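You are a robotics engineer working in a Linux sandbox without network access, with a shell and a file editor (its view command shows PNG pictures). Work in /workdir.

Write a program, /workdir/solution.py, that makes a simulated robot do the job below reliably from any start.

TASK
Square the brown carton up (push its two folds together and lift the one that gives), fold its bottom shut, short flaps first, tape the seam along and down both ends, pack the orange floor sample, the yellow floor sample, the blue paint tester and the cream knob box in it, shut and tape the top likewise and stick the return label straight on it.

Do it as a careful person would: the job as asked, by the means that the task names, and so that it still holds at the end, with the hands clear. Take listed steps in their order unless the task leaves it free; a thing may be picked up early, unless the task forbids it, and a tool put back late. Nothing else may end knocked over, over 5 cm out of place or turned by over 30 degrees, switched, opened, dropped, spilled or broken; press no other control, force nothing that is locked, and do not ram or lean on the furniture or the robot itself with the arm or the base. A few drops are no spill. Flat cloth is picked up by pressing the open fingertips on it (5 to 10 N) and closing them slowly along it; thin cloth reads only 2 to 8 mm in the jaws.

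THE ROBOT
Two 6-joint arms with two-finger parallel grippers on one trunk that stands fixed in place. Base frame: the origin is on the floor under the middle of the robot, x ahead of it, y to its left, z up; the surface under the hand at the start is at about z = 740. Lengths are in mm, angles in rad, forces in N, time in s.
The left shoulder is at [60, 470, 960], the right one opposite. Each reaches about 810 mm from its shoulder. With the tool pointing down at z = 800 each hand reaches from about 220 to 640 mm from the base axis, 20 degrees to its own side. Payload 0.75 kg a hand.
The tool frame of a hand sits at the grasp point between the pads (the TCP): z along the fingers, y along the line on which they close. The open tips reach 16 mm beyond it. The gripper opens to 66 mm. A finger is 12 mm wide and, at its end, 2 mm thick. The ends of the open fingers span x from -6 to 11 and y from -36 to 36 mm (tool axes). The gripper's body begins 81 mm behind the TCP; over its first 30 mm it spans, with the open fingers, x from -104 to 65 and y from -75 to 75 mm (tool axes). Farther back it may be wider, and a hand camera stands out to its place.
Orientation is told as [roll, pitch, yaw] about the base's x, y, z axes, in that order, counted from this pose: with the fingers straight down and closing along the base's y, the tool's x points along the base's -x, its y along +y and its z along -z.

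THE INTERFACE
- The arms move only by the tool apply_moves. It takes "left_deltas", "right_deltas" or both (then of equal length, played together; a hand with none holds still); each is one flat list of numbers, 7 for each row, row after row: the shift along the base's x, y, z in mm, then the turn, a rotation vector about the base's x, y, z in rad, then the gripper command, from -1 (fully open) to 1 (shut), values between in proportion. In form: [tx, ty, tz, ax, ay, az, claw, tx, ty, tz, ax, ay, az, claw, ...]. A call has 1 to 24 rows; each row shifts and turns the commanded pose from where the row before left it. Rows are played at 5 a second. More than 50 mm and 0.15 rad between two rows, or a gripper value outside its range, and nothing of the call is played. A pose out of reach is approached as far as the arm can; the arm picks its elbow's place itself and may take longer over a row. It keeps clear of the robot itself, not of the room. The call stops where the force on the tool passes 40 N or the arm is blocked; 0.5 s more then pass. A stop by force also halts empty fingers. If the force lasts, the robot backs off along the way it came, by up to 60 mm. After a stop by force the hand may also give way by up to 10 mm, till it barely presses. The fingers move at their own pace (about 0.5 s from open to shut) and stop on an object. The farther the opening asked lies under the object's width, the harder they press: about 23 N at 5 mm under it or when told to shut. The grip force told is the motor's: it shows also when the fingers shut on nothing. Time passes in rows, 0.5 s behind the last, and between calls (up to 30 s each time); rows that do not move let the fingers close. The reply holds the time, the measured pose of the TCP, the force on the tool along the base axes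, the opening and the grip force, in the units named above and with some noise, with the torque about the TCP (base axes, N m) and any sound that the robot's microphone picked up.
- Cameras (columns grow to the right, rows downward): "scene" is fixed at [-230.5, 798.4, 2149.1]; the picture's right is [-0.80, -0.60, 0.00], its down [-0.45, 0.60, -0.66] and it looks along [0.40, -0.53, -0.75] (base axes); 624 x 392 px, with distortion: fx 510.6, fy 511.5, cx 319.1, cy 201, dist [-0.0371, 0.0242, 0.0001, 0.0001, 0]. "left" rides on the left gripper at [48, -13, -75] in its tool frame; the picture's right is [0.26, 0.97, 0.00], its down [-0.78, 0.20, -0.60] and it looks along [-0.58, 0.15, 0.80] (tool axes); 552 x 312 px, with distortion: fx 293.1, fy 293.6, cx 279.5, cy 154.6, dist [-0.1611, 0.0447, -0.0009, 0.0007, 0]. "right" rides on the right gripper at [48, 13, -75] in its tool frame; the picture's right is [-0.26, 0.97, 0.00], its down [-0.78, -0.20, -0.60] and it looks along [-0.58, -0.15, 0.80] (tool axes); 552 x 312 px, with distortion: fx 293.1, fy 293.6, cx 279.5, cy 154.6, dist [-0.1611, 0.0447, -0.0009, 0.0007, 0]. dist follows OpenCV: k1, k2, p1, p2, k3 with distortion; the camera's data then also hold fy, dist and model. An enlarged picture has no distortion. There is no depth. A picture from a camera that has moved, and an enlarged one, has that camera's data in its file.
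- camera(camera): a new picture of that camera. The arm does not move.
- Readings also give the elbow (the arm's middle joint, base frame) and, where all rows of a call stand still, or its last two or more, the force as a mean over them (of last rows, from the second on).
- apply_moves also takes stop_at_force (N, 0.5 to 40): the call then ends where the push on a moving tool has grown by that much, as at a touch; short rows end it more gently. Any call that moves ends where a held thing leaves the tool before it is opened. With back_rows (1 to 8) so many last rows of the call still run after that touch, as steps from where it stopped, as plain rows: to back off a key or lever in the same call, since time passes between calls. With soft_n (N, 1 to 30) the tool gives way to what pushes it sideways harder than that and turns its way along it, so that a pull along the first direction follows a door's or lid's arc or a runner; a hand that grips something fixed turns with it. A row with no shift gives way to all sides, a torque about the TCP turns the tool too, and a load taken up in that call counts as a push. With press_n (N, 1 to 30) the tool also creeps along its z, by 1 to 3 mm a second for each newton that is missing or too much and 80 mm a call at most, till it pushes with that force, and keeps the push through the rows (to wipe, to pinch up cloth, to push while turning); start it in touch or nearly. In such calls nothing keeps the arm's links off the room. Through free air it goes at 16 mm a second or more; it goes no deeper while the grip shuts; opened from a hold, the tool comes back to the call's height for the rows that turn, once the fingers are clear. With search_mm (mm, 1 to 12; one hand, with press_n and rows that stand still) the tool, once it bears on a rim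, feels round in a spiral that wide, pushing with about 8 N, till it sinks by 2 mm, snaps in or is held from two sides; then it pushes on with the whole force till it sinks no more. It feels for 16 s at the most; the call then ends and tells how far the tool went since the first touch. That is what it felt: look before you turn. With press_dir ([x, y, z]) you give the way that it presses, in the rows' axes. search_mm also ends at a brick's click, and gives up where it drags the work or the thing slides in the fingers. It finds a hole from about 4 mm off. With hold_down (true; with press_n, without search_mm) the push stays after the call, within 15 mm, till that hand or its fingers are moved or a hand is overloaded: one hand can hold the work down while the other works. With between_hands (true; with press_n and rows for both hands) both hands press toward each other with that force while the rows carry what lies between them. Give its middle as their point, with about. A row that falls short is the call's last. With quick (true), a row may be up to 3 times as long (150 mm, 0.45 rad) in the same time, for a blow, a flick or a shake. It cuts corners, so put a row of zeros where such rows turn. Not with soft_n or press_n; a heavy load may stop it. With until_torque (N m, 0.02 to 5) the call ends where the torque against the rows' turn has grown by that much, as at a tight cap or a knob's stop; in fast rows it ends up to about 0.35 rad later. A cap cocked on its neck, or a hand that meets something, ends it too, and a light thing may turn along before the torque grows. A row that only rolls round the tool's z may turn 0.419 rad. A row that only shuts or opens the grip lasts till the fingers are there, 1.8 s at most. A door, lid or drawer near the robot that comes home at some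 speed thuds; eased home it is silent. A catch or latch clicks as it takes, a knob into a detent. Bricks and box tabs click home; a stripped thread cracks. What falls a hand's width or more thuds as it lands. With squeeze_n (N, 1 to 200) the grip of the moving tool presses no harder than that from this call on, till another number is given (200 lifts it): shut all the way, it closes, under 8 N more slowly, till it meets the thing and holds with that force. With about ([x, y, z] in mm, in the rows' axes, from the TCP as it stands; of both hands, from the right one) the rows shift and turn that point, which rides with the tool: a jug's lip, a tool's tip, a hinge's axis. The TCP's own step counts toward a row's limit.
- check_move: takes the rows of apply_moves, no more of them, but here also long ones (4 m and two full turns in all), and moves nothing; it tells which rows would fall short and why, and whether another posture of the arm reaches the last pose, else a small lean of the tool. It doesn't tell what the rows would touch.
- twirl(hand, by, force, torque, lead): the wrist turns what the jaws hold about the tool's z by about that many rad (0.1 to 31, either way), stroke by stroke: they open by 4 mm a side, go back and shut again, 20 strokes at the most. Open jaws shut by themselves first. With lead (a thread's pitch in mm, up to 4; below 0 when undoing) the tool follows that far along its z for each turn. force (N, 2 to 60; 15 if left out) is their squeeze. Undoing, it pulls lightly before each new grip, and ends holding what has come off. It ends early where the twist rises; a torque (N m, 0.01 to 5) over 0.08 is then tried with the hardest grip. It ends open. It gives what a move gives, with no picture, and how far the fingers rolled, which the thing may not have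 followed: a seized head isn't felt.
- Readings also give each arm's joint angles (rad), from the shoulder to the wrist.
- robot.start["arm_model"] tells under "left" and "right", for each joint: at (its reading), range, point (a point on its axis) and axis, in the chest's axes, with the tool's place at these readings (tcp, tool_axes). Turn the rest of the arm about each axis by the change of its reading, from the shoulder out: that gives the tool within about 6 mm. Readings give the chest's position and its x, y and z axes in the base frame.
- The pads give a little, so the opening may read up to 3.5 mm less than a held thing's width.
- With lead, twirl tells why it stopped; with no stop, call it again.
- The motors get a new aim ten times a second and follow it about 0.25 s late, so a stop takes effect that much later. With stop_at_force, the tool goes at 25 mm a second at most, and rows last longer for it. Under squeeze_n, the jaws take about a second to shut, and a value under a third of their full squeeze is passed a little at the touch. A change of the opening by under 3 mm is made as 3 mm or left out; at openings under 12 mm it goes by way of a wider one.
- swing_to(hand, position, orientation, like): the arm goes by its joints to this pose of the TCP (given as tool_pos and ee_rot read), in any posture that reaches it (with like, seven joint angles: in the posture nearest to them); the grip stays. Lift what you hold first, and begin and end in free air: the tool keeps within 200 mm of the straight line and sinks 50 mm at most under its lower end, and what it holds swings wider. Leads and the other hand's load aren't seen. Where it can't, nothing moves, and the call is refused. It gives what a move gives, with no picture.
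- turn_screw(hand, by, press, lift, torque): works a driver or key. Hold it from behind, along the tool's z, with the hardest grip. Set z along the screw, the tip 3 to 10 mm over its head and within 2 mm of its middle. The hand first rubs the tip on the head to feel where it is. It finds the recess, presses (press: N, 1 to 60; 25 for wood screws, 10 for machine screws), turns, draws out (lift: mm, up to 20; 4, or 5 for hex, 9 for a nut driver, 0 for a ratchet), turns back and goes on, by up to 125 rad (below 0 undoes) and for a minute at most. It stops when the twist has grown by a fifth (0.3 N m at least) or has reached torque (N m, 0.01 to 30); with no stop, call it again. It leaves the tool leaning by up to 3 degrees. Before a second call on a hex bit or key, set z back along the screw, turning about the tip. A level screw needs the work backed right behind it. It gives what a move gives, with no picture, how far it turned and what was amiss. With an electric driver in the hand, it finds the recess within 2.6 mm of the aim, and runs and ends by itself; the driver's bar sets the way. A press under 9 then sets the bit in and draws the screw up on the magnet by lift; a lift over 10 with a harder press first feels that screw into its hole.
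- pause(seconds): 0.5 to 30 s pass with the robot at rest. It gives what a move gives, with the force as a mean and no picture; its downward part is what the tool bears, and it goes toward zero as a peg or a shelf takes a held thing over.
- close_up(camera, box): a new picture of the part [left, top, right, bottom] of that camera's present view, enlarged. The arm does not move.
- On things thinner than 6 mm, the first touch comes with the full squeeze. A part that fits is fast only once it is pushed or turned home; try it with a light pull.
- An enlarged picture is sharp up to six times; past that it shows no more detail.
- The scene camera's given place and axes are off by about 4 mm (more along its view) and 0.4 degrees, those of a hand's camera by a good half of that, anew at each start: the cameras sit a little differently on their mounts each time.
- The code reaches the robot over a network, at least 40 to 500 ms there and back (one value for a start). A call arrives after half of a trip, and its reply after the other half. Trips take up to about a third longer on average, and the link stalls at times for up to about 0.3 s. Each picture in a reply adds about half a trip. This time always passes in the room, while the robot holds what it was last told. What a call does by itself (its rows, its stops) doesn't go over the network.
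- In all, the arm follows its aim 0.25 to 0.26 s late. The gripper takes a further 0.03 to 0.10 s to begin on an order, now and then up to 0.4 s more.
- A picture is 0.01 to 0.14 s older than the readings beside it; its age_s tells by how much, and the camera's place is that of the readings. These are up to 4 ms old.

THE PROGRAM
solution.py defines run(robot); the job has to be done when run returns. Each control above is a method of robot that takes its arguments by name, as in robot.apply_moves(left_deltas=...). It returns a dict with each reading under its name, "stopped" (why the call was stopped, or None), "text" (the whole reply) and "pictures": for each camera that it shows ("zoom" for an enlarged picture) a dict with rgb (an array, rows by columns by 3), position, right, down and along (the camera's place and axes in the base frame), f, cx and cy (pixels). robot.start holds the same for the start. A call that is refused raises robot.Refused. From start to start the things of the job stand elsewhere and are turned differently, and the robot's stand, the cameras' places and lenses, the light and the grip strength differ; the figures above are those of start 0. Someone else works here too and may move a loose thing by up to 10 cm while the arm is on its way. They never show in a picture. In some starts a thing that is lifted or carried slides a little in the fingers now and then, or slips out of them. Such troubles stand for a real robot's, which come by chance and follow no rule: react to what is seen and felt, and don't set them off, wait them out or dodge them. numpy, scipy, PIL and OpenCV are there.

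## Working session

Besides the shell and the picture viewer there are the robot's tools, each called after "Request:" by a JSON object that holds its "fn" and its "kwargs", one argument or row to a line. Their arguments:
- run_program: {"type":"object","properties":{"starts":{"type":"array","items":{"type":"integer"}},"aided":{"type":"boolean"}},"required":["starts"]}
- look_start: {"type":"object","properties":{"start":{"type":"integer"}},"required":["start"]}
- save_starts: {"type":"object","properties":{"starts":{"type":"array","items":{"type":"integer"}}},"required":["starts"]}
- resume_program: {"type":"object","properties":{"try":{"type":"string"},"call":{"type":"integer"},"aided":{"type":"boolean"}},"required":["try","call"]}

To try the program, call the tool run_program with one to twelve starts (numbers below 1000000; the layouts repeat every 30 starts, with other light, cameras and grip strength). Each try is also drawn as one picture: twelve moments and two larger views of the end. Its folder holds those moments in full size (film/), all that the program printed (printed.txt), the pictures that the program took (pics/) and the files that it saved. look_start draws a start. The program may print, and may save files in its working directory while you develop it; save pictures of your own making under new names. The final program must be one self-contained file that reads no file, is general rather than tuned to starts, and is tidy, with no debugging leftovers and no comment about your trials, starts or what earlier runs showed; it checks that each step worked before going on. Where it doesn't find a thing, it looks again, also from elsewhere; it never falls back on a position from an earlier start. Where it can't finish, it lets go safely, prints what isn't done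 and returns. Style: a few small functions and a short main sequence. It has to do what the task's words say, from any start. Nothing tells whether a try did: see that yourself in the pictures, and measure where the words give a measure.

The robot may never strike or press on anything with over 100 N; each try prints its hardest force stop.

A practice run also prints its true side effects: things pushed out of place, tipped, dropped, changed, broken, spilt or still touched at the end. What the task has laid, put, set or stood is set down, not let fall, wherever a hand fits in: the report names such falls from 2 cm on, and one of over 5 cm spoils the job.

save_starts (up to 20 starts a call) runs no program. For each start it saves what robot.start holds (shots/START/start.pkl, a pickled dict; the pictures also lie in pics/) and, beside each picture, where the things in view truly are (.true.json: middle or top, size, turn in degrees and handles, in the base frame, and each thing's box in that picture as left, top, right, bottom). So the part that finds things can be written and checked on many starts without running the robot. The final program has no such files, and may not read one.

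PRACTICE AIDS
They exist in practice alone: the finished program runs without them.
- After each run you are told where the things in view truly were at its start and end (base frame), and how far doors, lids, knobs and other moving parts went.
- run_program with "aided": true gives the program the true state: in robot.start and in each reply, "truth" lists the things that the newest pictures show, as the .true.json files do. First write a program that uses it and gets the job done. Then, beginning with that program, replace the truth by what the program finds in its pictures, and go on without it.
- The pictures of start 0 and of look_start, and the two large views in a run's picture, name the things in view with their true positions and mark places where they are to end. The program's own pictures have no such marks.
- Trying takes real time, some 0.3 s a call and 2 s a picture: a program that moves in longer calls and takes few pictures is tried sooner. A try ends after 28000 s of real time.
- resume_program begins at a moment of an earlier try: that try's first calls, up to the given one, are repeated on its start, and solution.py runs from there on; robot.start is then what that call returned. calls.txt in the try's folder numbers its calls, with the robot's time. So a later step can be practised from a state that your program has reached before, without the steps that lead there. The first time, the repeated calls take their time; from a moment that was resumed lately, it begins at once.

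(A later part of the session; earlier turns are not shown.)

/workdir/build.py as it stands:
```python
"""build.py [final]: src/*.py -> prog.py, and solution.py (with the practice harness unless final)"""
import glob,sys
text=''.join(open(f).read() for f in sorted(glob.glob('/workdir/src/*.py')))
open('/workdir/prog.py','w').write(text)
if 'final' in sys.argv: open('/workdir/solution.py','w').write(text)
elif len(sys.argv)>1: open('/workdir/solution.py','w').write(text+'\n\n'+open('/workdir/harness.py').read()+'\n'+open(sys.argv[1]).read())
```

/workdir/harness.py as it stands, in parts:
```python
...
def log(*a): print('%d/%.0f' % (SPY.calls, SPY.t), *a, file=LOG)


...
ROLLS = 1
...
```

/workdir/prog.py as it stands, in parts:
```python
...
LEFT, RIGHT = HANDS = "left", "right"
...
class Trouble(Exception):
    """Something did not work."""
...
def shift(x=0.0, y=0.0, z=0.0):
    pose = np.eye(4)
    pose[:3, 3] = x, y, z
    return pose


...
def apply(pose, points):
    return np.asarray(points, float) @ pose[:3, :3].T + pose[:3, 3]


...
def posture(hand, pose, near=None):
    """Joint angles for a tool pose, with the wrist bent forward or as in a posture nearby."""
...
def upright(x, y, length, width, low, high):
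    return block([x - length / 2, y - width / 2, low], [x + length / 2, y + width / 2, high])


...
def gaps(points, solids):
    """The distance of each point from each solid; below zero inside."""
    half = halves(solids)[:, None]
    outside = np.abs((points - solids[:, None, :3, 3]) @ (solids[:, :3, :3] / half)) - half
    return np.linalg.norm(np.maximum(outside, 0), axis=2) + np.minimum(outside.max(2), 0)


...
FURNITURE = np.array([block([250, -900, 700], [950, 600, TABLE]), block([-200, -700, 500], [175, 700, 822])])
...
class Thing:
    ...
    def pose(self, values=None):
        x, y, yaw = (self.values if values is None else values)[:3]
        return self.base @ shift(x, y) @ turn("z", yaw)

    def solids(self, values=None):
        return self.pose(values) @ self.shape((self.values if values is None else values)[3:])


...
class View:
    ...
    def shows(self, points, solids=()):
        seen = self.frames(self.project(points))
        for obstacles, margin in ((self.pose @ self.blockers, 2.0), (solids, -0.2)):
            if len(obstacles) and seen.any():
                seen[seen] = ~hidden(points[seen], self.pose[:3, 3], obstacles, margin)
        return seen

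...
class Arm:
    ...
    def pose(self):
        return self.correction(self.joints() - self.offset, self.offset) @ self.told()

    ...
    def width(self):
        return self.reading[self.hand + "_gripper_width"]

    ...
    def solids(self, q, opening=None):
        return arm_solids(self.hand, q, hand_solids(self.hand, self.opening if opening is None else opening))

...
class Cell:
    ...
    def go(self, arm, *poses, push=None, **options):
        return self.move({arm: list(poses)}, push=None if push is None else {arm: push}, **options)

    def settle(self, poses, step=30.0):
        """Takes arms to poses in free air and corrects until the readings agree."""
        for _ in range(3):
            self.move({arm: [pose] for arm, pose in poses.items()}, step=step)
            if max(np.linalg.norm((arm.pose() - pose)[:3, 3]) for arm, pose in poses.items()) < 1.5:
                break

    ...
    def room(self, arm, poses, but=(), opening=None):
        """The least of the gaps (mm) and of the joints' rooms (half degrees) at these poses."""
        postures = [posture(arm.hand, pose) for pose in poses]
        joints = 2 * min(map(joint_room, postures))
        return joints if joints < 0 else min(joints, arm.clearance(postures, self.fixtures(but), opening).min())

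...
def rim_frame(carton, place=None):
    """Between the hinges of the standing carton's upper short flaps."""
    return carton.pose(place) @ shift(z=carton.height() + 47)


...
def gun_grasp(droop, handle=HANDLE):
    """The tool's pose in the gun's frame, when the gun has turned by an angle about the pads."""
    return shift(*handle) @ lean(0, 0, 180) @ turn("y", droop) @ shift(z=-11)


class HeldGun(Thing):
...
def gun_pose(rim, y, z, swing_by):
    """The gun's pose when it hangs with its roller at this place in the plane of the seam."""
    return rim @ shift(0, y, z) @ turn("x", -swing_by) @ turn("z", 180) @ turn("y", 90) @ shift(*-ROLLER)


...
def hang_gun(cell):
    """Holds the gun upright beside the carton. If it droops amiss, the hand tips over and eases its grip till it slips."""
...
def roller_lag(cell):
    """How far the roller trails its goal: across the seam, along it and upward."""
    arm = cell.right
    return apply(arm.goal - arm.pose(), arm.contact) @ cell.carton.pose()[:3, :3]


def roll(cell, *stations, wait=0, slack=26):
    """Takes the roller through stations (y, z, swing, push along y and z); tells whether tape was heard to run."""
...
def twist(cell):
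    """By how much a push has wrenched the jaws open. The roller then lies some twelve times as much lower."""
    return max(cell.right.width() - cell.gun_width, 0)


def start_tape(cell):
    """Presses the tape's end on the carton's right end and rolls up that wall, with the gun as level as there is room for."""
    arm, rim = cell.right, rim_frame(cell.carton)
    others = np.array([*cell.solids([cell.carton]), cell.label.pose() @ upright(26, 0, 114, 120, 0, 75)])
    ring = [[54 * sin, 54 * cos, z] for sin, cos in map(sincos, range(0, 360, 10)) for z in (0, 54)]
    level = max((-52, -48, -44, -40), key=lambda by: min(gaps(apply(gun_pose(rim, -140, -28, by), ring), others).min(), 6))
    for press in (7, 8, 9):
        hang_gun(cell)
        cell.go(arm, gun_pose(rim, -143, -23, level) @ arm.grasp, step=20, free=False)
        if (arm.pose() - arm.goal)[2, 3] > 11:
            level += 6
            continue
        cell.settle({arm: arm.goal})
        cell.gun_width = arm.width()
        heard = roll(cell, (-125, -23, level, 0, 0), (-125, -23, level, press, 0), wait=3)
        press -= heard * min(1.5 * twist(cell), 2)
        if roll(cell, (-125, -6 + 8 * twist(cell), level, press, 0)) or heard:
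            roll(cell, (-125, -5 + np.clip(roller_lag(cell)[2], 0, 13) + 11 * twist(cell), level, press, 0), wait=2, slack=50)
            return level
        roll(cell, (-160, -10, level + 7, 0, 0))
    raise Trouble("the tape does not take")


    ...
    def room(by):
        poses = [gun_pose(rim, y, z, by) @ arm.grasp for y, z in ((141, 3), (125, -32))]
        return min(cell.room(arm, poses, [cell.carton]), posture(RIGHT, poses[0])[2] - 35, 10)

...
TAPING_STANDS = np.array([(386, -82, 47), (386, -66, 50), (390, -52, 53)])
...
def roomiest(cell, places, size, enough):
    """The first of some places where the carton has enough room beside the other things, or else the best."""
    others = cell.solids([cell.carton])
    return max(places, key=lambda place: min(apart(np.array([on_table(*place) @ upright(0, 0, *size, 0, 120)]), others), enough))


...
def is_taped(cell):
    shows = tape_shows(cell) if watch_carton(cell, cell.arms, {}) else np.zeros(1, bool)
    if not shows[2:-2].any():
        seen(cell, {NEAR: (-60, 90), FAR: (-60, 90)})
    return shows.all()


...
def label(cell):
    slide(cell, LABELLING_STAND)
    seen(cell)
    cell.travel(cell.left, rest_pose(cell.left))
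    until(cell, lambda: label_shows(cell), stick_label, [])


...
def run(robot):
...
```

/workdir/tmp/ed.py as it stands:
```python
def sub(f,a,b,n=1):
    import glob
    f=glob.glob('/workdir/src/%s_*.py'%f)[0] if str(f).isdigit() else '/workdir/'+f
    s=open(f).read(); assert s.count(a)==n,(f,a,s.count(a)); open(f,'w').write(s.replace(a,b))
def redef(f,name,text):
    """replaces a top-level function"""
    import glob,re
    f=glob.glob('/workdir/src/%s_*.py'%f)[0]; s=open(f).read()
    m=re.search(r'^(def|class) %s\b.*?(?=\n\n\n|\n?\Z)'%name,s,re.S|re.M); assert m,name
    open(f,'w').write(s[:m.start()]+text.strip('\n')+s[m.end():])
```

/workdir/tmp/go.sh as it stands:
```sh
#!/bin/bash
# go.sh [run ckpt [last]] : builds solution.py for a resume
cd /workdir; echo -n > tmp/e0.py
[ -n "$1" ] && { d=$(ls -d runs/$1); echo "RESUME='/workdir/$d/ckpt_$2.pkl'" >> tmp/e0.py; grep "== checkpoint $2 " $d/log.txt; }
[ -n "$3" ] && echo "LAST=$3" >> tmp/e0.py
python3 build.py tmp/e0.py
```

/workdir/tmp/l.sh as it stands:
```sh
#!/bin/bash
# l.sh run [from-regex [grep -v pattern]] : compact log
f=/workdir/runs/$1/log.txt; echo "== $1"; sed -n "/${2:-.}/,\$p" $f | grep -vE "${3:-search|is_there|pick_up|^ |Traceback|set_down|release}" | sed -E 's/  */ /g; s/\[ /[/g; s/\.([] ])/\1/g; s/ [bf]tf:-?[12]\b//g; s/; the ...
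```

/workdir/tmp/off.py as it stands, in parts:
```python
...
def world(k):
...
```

```bash
cd /workdir; W=100 tmp/l.sh 100_start24 | grep -v "^.*pick_up" | head -60
```

```text
== 100_start24
220/528 fold_long_flaps l err[-4 -0 -1] w65 r err[-1 -3 -5] w28 | [332 -138 871] -45.0/90 bbf:90 fbf
224/535 watch_carton fit 0.83 [390 -77 46 91 90 94 90 95] | [332 -137 871] -45.0/90 bbf:90 btf:3 fbf
240/560 measure_gun droop 58 grip 21.0 21.8 true 56
240/560 variant 0
245/571 measure_gun droop 56 grip 21.3 21.8 true 56
253/579 measure_gun droop 37 grip 20.6 21.8 true 37
257/584 roll [-135 -23] read [0 -135 -29] [2 -129 -33] [7 -8 -6] w21.8
259/587 roll [-125 -23] read [-0 -122 -28] [0 -125 -49] [4 -9 -7] w23.0 rip
261/588 roll [-125 -12] read [-1 -120 -19] [-1 -124 -41] [1 -4 -8] w23.4
263/590 roll [-125 -6] read [-0 -120 -13] [-1 -126 -36] [1 -5 -8] w23.4
265/591 roll [-125 0] read [0 -120 -7] [1 -126 -30] [0 -5 -9] w23.4
267/593 roll [-125 6] read [0 -120 -1] [1 -125 -23] [1 -4 -9] w23.4
269/594 roll [-125 12] read [-1 -120 5] [-1 -125 -16] [1 -4 -8] w23.4
271/596 roll [-125 18] read [-1 -120 11] [0 -125 -11] [2 -5 -8] w23.4
273/597 roll [-125 24] read [-0 -120 17] [0 -125 -5] [0 -4 -9] w23.4
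275/599 roll [-160 10] read [-1 -161 10] [-1 -160 -2] [-6 6 -5] w22.1
275/599 variant 1
276/602 ~ heard: snap ['travel:717', 'play:654']
279/602 measure_gun droop 38 grip 21.0 21.8 true 38
284/608 roll [-135 -23] read [1 -133 -25] [2 -127 -31] [7 -8 -6] w21.8
286/611 roll [-125 -23] read [1 -121 -22] [0 -125 -48] [6 -13 -6] w23.5 rip
288/612 roll [-125 -12] read [0 -120 -15] [-1 -126 -43] [1 -6 -8] w23.8
290/614 roll [-125 -6] read [0 -119 -8] [-2 -127 -39] [3 -7 -8] w24.0
292/615 roll [-125 0] read [1 -118 -4] [-4 -126 -35] [2 -6 -10] w24.2
294/617 roll [-125 6] read [1 -118 3] [-2 -125 -27] [1 -6 -9] w24.2 rip
296/618 roll [-125 12] read [1 -117 9] [-3 -126 -22] [1 -5 -9] w24.2
298/620 roll [-125 18] read [0 -117 15] [-4 -127 -18] [2 -6 -8] w24.3
300/621 roll [-125 24] read [1 -116 22] [-4 -127 -12] [1 -6 -9] w24.5 rip
302/623 roll [-160 10] read [0 -161 15] [-1 -157 0] [-6 7 -6] w22.2
302/623 variant 2
303/625 ~ heard: snap ['travel:717', 'play:654']
306/625 measure_gun droop 38 grip 20.6 21.8 true 39
310/631 roll [-135 -23] read [2 -136 -30] [3 -125 -38] [8 -8 -6] w21.8
312/633 roll [-125 -23] read [1 -122 -28] [0 -125 -60] [5 -10 -6] w24.0 rip
314/635 roll [-133 -8] read [0 -134 -14] [-2 -131 -38] [1 -1 -7] w22.9
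316/637 roll [-125 -8] read [1 -128 -15] [-1 -125 -38] [6 -12 -5] w22.9
318/639 roll [-125 -8] read [0 -123 -13] [-0 -125 -45] [5 -9 -6] w23.8
320/642 roll [-160 10] read [0 -160 4] [-2 -158 -20] [1 -1 -7] w22.7
320/642 variant 3
321/644 ~ heard: snap ['travel:717', 'play:654']
324/644 measure_gun TROUBLE the gun has slid in the fingers
326/647 roll [-222 60] read [0 -220 59] [2 -221 44] [-4 2 -9] w21.8
339/677 put_gun_back l err[1 0 3] w65 r err[-1 -1 -1] w48 | [318 -112 871] -49.0/90 bbf:53 fbf:53 lb
345/690 let_go
349/697 watch_carton fit 0.76 [381 -60 41 91 90 94 90 95] | [318 -112 871] -49.0/90 bbf:53 fbf:53 lb
362/740 tape_shows ###....#........
368/757 watch_carton fit 0.79 [379 -62 39 91 90 94 90 95] | [317 -113 871] -49.0/90 bbf:90 fbf:90 lb
385/783 measure_gun droop 56 grip 21.1 21.8 true 56
385/783 variant 0
390/794 measure_gun droop 56 grip 20.9 21.8 true 56
398/802 measure_gun droop 35 grip 20.7 21.8 true 35
403/809 roll [-135 -23] read [1 -136 -27] [-1 -126 -32] [7 -7 -6] w21.8
405/811 roll [-125 -23] read [0 -123 -26] [-1 -126 -55] [5 -9 -7] w23.8 rip
407/813 roll [-125 -12] read [-2 -121 -17] [-4 -127 -49] [2 -4 -9] w24.2
409/814 roll [-125 -6] read [-2 -122 -13] [-4 -127 -44] [1 -5 -8] w24.2
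411/816 roll [-125 0] read [-2 -122 -6] [-4 -127 -38] [-0 -5 -10] w24.2
413/817 roll [-125 6] read [-1 -121 1] [-6 -127 -31] [0 -4 -9] w24.2 rip
415/819 roll [-125 12] read [-1 -121 6] [-6 -127 -26] [1 -5 -8] w24.2
417/820 roll [-125 18] read [-2 -121 12] [-4 -127 -20] [2 -4 -8] w24.2
```

```bash
cd /workdir; cd tmp; cat > t26.py <<'EOF'
from off import *
np.set_printoptions(precision=0,suppress=True)
ring = [[54 * sin, 54 * cos, z] for sin, cos in map(sincos, range(0, 360, 10)) for z in (0, 54)]
for k in (0,1,13,17,24,9):
  for sealed in (0,1):
    r,cell=world(k); c=cell.carton; c.pitch=90; c.sealed=bool(sealed); cell.things=[c,cell.label,cell.gun]; arm=cell.right
    st=roomiest(cell,TAPING_STANDS-[0,0,6*sealed],(166,226),20); c.values[:3]=st+[4,0,0]; rim=rim_frame(c); arm.load=cell.gun; arm.grasp=gun_grasp(36)
    others=np.array([cell.label.solids()[0],cell.label.pose() @ upright(26, 0, 114, 120, 0, 75),FURNITURE[0]])
    print(k,sealed,*['%d:%s r%.0f'%(by,gaps(apply(gun_pose(rim,-140,-28,by),ring),others).min(1),cell.room(arm,[gun_pose(rim,y,-28,by)@arm.grasp for y in (-143,-125)],[c],22)) for by in (-68,-64,-60,-56,-52)],posture(RIGHT,gun_pose(rim,-125,-28,-64)@arm.grasp))
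EOF
timeout 200 python3 t26.py
```

```text
0 0 -68:[30. 30. 78.] r28 -64:[35. 36. 87.] r34 -60:[41. 41. 95.] r40 -56:[ 47.  48. 104.] r47 -52:[ 54.  55. 112.] r53 [ -1.  44.  74.  80.  76. -47.]
0 1 -68:[ 8. 31.  1.] r19 -64:[ 7. 31. 10.] r32 -60:[ 5. 30. 18.] r38 -56:[ 5. 31. 27.] r45 -52:[ 6. 32. 35.] r52 [ -4.  46.  88.  87.  71. -63.]
1 0 -68:[13.  8. 78.] r28 -64:[19. 15. 87.] r34 -60:[26. 23. 95.] r40 -56:[ 34.  31. 104.] r47 -52:[ 42.  39. 112.] r53 [ -1.  44.  74.  80.  76. -47.]
1 1 -68:[ 1. -0.  1.] r13 -64:[ 4. -1. 10.] r25 -60:[ 2. -1. 18.] r38 -56:[-0. -0. 27.] r45 -52:[ 3.  2. 35.] r52 [ -4.  46.  88.  87.  71. -63.]
13 0 -68:[ 3.  8. 78.] r28 -64:[12. 15. 87.] r34 -60:[20. 23. 95.] r40 -56:[ 29.  31. 104.] r47 -52:[ 37.  39. 112.] r53 [ -1.  44.  74.  80.  76. -47.]
13 1 -68:[ 8. -0.  1.] r25 -64:[11. -1. 10.] r32 -60:[12. -1. 18.] r38 -56:[12. -0. 27.] r45 -52:[10.  2. 35.] r52 [ -4.  46.  88.  87.  71. -63.]
17 0 -68:[ 3.  7. 78.] r5 -64:[12. 15. 87.] r12 -60:[20. 23. 95.] r19 -56:[ 29.  31. 104.] r25 -52:[ 37.  39. 112.] r32 [  4.  54.  54.  78.  78. -38.]
17 1 -68:[21. -2.  1.] r9 -64:[24. -1. 10.] r16 -60:[25. -2. 18.] r23 -56:[25. -1. 27.] r30 -52:[22. -1. 35.] r37 [  2.  54.  72.  84.  72. -55.]
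24 0 -68:[30. 44. 78.] r28 -64:[34. 48. 87.] r34 -60:[38. 53. 95.] r40 -56:[ 44.  59. 104.] r47 -52:[ 50.  65. 112.] r53 [ -1.  44.  74.  80.  76. -47.]
24 1 -68:[63. 63.  1.] r25 -64:[65. 63. 10.] r32 -60:[66. 63. 18.] r38 -56:[66. 63. 27.] r45 -52:[64. 63. 35.] r52 [ -4.  46.  88.  87.  71. -63.]
9 0 -68:[ 3.  7. 78.] r28 -64:[12. 14. 87.] r34 -60:[20. 22. 95.] r40 -56:[ 29.  30. 104.] r47 -52:[ 37.  38. 112.] r53 [ -1.  44.  74.  80.  76. -47.]
9 1 -68:[23.  9.  1.] r25 -64:[27.  9. 10.] r32 -60:[29.  9. 18.] r38 -56:[29.  9. 27.] r45 -52:[26.  9. 35.] r52 [ -4.  46.  88.  87.  71. -63.]
```

```bash
cd /workdir/tmp; cat > e7.py <<'EOF'
from ed import *
redef(8,'start_tape','''
def start_level(cell):
    """The swing at which the gun is as level as there is room for at the carton's right end."""
    ring = [[54 * sin, 54 * cos, z] for sin, cos in map(sincos, range(0, 360, 10)) for z in (0, 54)]
    others = np.array([*cell.solids([cell.carton]), cell.label.pose() @ upright(26, 0, 114, 120, 0, 75), shift(z=14) @ FURNITURE[0]])
    return max(range(-60, -39, 4), key=lambda by: min(gaps(apply(gun_pose(rim_frame(cell.carton), -140, -28, by), ring), others).min(), 6))


def start_tape(cell):
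    """Presses the tape's end on the carton's right end and rolls up that wall, harder if the tape is not heard to run."""
    arm, rim, level = cell.right, rim_frame(cell.carton), start_level(cell)
    for press in (7, 8, 9):
        hang_gun(cell)
        cell.go(arm, gun_pose(rim, -143, -23, level) @ arm.grasp, step=20, free=False)
        if (arm.pose() - arm.goal)[2, 3] > 11:
            level += 6
            continue
        cell.settle({arm: arm.goal})
        cell.gun_width = arm.width()
        foot = roll(cell, (-125, -23, level, 0, 0), (-125, -23, level, press, 0), wait=3)
        wall = roll(cell, (-125, -6 + 8 * twist(cell), level, press, 0))
        for more in (0, 1.5, 3) if foot or wall else ():
            top = -5 + np.clip(roller_lag(cell)[2], 0, 13) + 11 * twist(cell)
            if roll(cell, (-125, top, level, press + more, 0), wait=2, slack=50) or foot and wall or more == 3:
                return level
        roll(cell, (-160, -10, level + 7, 0, 0))
    raise Trouble("the tape does not take")
''')
sub(9,'''    if not shows[2:-2].any():
''','''    if shows[2:-2].sum() < 6:
''')
EOF
python3 e7.py; cd ..; cat > tmp/e5.py <<'EOF'
RESUME='/workdir/runs/098_start24/ckpt_5.pkl'
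LAST=6; ROLLS=2
_rt=run_tape
def run_tape(cell,level):
    log('level',level); _rt(cell,level); raise SystemExit
def let_go(cell): raise SystemExit
EOF
python3 build.py tmp/e5.py
```

```text
(no output)
```

Request:
{"fn": "resume_program", "kwargs": {
  "try": "098_start24",
  "call": 198,
  "aided": true
}}

```text
start 24: the program ran to its end; ended at 638 s after 86 calls; force stops 0; side effects: tape gun is still touched; picture: runs/101_start24/film.png
truly, at the start (base frame, mm): brown carton middle [478.0, 70.0, 742.0], turned -90.0 degrees; orange floor sample middle [376.0, 286.0, 750.0], turned -87.0 degrees; brown carton inside top [433.0, 70.0, 823.0], turned -90.0 degrees; yellow floor sample middle [514.0, 374.0, 750.0], turned -140.0 degrees; blue paint tester middle [533.0, 252.0, 760.0], turned -45.0 degrees; cream knob box middle [698.0, 217.0, 759.0], turned 130.0 degrees; return label middle [698.0, -200.0, 815.0], turned -90.0 degrees; brown carton back bottom flap middle [387.0, -90.0, 751.0], turned to 0.0 degrees (shut 90.0, open 0.0); brown carton back wall middle [478.0, -90.0, 751.0], turned to 178.0 degrees (shut 90.0, open 0.0); brown carton front bottom flap middle [387.0, 70.0, 742.0], turned to 0.0 degrees (shut 90.0, open 0.0); brown carton left bottom flap middle [391.0, 100.0, 748.0], turned to 0.0 degrees (shut 90.0, open 0.0); brown carton left wall middle [478.0, 100.0, 748.0], turned to 2.0 degrees (shut 90.0, open 0.0); brown carton back top flap middle [569.0, -90.0, 751.0], turned to 0.0 degrees (shut 90.0, open 0.0); brown carton front top flap middle [569.0, 70.0, 742.0], turned to 0.0 degrees (shut 90.0, open 0.0); brown carton left top flap middle [565.0, 100.0, 748.0], turned to 0.0 degrees (shut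 90.0, open 0.0); red tape gun middle [502.0, -318.0, 769.0], turned 5.0 degrees
truly, at the end (base frame, mm): brown carton middle [330.0, -137.0, 871.0], turned -44.0 degrees; orange floor sample middle [373.0, 370.0, 750.0], turned 0.0 degrees; brown carton inside top [388.0, -78.0, 916.0], turned -44.0 degrees; yellow floor sample middle [514.0, 374.0, 750.0], turned -140.0 degrees; blue paint tester middle [533.0, 252.0, 760.0], turned -45.0 degrees; cream knob box middle [653.0, 370.0, 759.0], turned 179.0 degrees; return label middle [698.0, -200.0, 815.0], turned -90.0 degrees; red tape gun middle [577.0, -274.0, 1190.0], turned 59.0 degrees; brown carton front bottom flap middle [359.0, -108.0, 922.0], turned to 90.4 degrees (shut 90.0, open 0.0); brown carton back bottom flap middle [412.0, -45.0, 922.0], turned to 90.4 degrees (shut 90.0, open 0.0)
truly, parts that move: brown carton back bottom flap turns from 90 (shut) to 0 (open) degrees: 0 at the start, -36.7 to 90.5 on the way, 90.4 at the end; brown carton back wall turns from 90 (shut) to 0 (open) degrees: 178 at the start, 87.7 to 178 on the way, 88 at the end; brown carton front bottom flap turns from 90 (shut) to 0 (open) degrees: 0 at the start, 0 to 90.4 on the way, 90.4 at the end; brown carton left bottom flap turns from 90 (shut) to 0 (open) degrees: 0 at the start, 0 to 95.3 on the way, 95.1 at the end; brown carton left wall turns from 90 (shut) to 0 (open) degrees: 2 at the start, 2 to 92.3 on the way, 92 at the end; brown carton back top flap turns from 90 (shut) to 0 (open) degrees: 0 at the start, -0.1 to 4.1 on the way, 1.3 at the end; brown carton front top flap turns from 90 (shut) to 0 (open) degrees: 0 at the start, -1.6 to 1.2 on the way, -1.6 at the end; brown carton left top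 flap turns from 90 (shut) to 0 (open) degrees: 0 at the start, -0.1 to 0 on the way, -0.1 at the end
```

```bash
cd /workdir; W=100 tmp/l.sh 101_start24 | grep -v "^.*pick_up" | head -60
```

```text
== 101_start24
220/528 fold_long_flaps l err[-4 -0 -2] w65 r err[-0 -1 -3] w28 | [330 -139 871] -46.0/90 bbf:90 fbf
224/536 watch_carton fit 0.75 [389 -78 44 91 90 94 90 95] | [330 -138 871] -46.0/90 bbf:90 fbf:90 lb
240/560 measure_gun droop 58 grip 21.3 21.8 true 56
245/571 measure_gun droop 56 grip 20.9 21.8 true 56
253/579 measure_gun droop 35 grip 21.1 21.8 true 37
258/587 roll [-125 -23] read [-1 -129 -29] [2 -124 -36] [7 -15 -6] w21.9 rip
260/589 roll [-125 -5] read [-2 -123 -14] [0 -124 -34] [2 -6 -8] w23.0 rip
262/591 roll [-125 17] read [-2 -121 8] [1 -124 -17] [1 -6 -10] w23.5
262/591 level -60
264/595 roll [-124 28] read [2 -123 26] [5 -122 16] [7 -4 -4] w21.9
266/599 roll [-102 30] read [1 -95 30] [5 -95 23] [8 -5 -3] w21.8
268/602 roll [-102 19] read [-2 -103 21] [2 -94 18] [6 -2 7] w21.9 rip
270/607 roll [15 19] read [-3 11 21] [1 18 17] [-4 -2 8] w22.1 rip, rip, rip, rip
274/616 roll [85 19] read [-2 86 22] [5 79 18] [-5 -2 7] w21.8 rip, rip, rip
278/622 roll [106 19] read [-4 99 20] [2 90 19] [-3 -4 4] w21.9
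280/626 roll [99 60] read [-2 94 52] [7 95 49] [6 2 -3] w21.8 rip
284/638 ~ heard: snap ['draw_off:1617', 'play:654']
```

```bash
cd /workdir; tmp/go.sh
```

```text
(no output)
```

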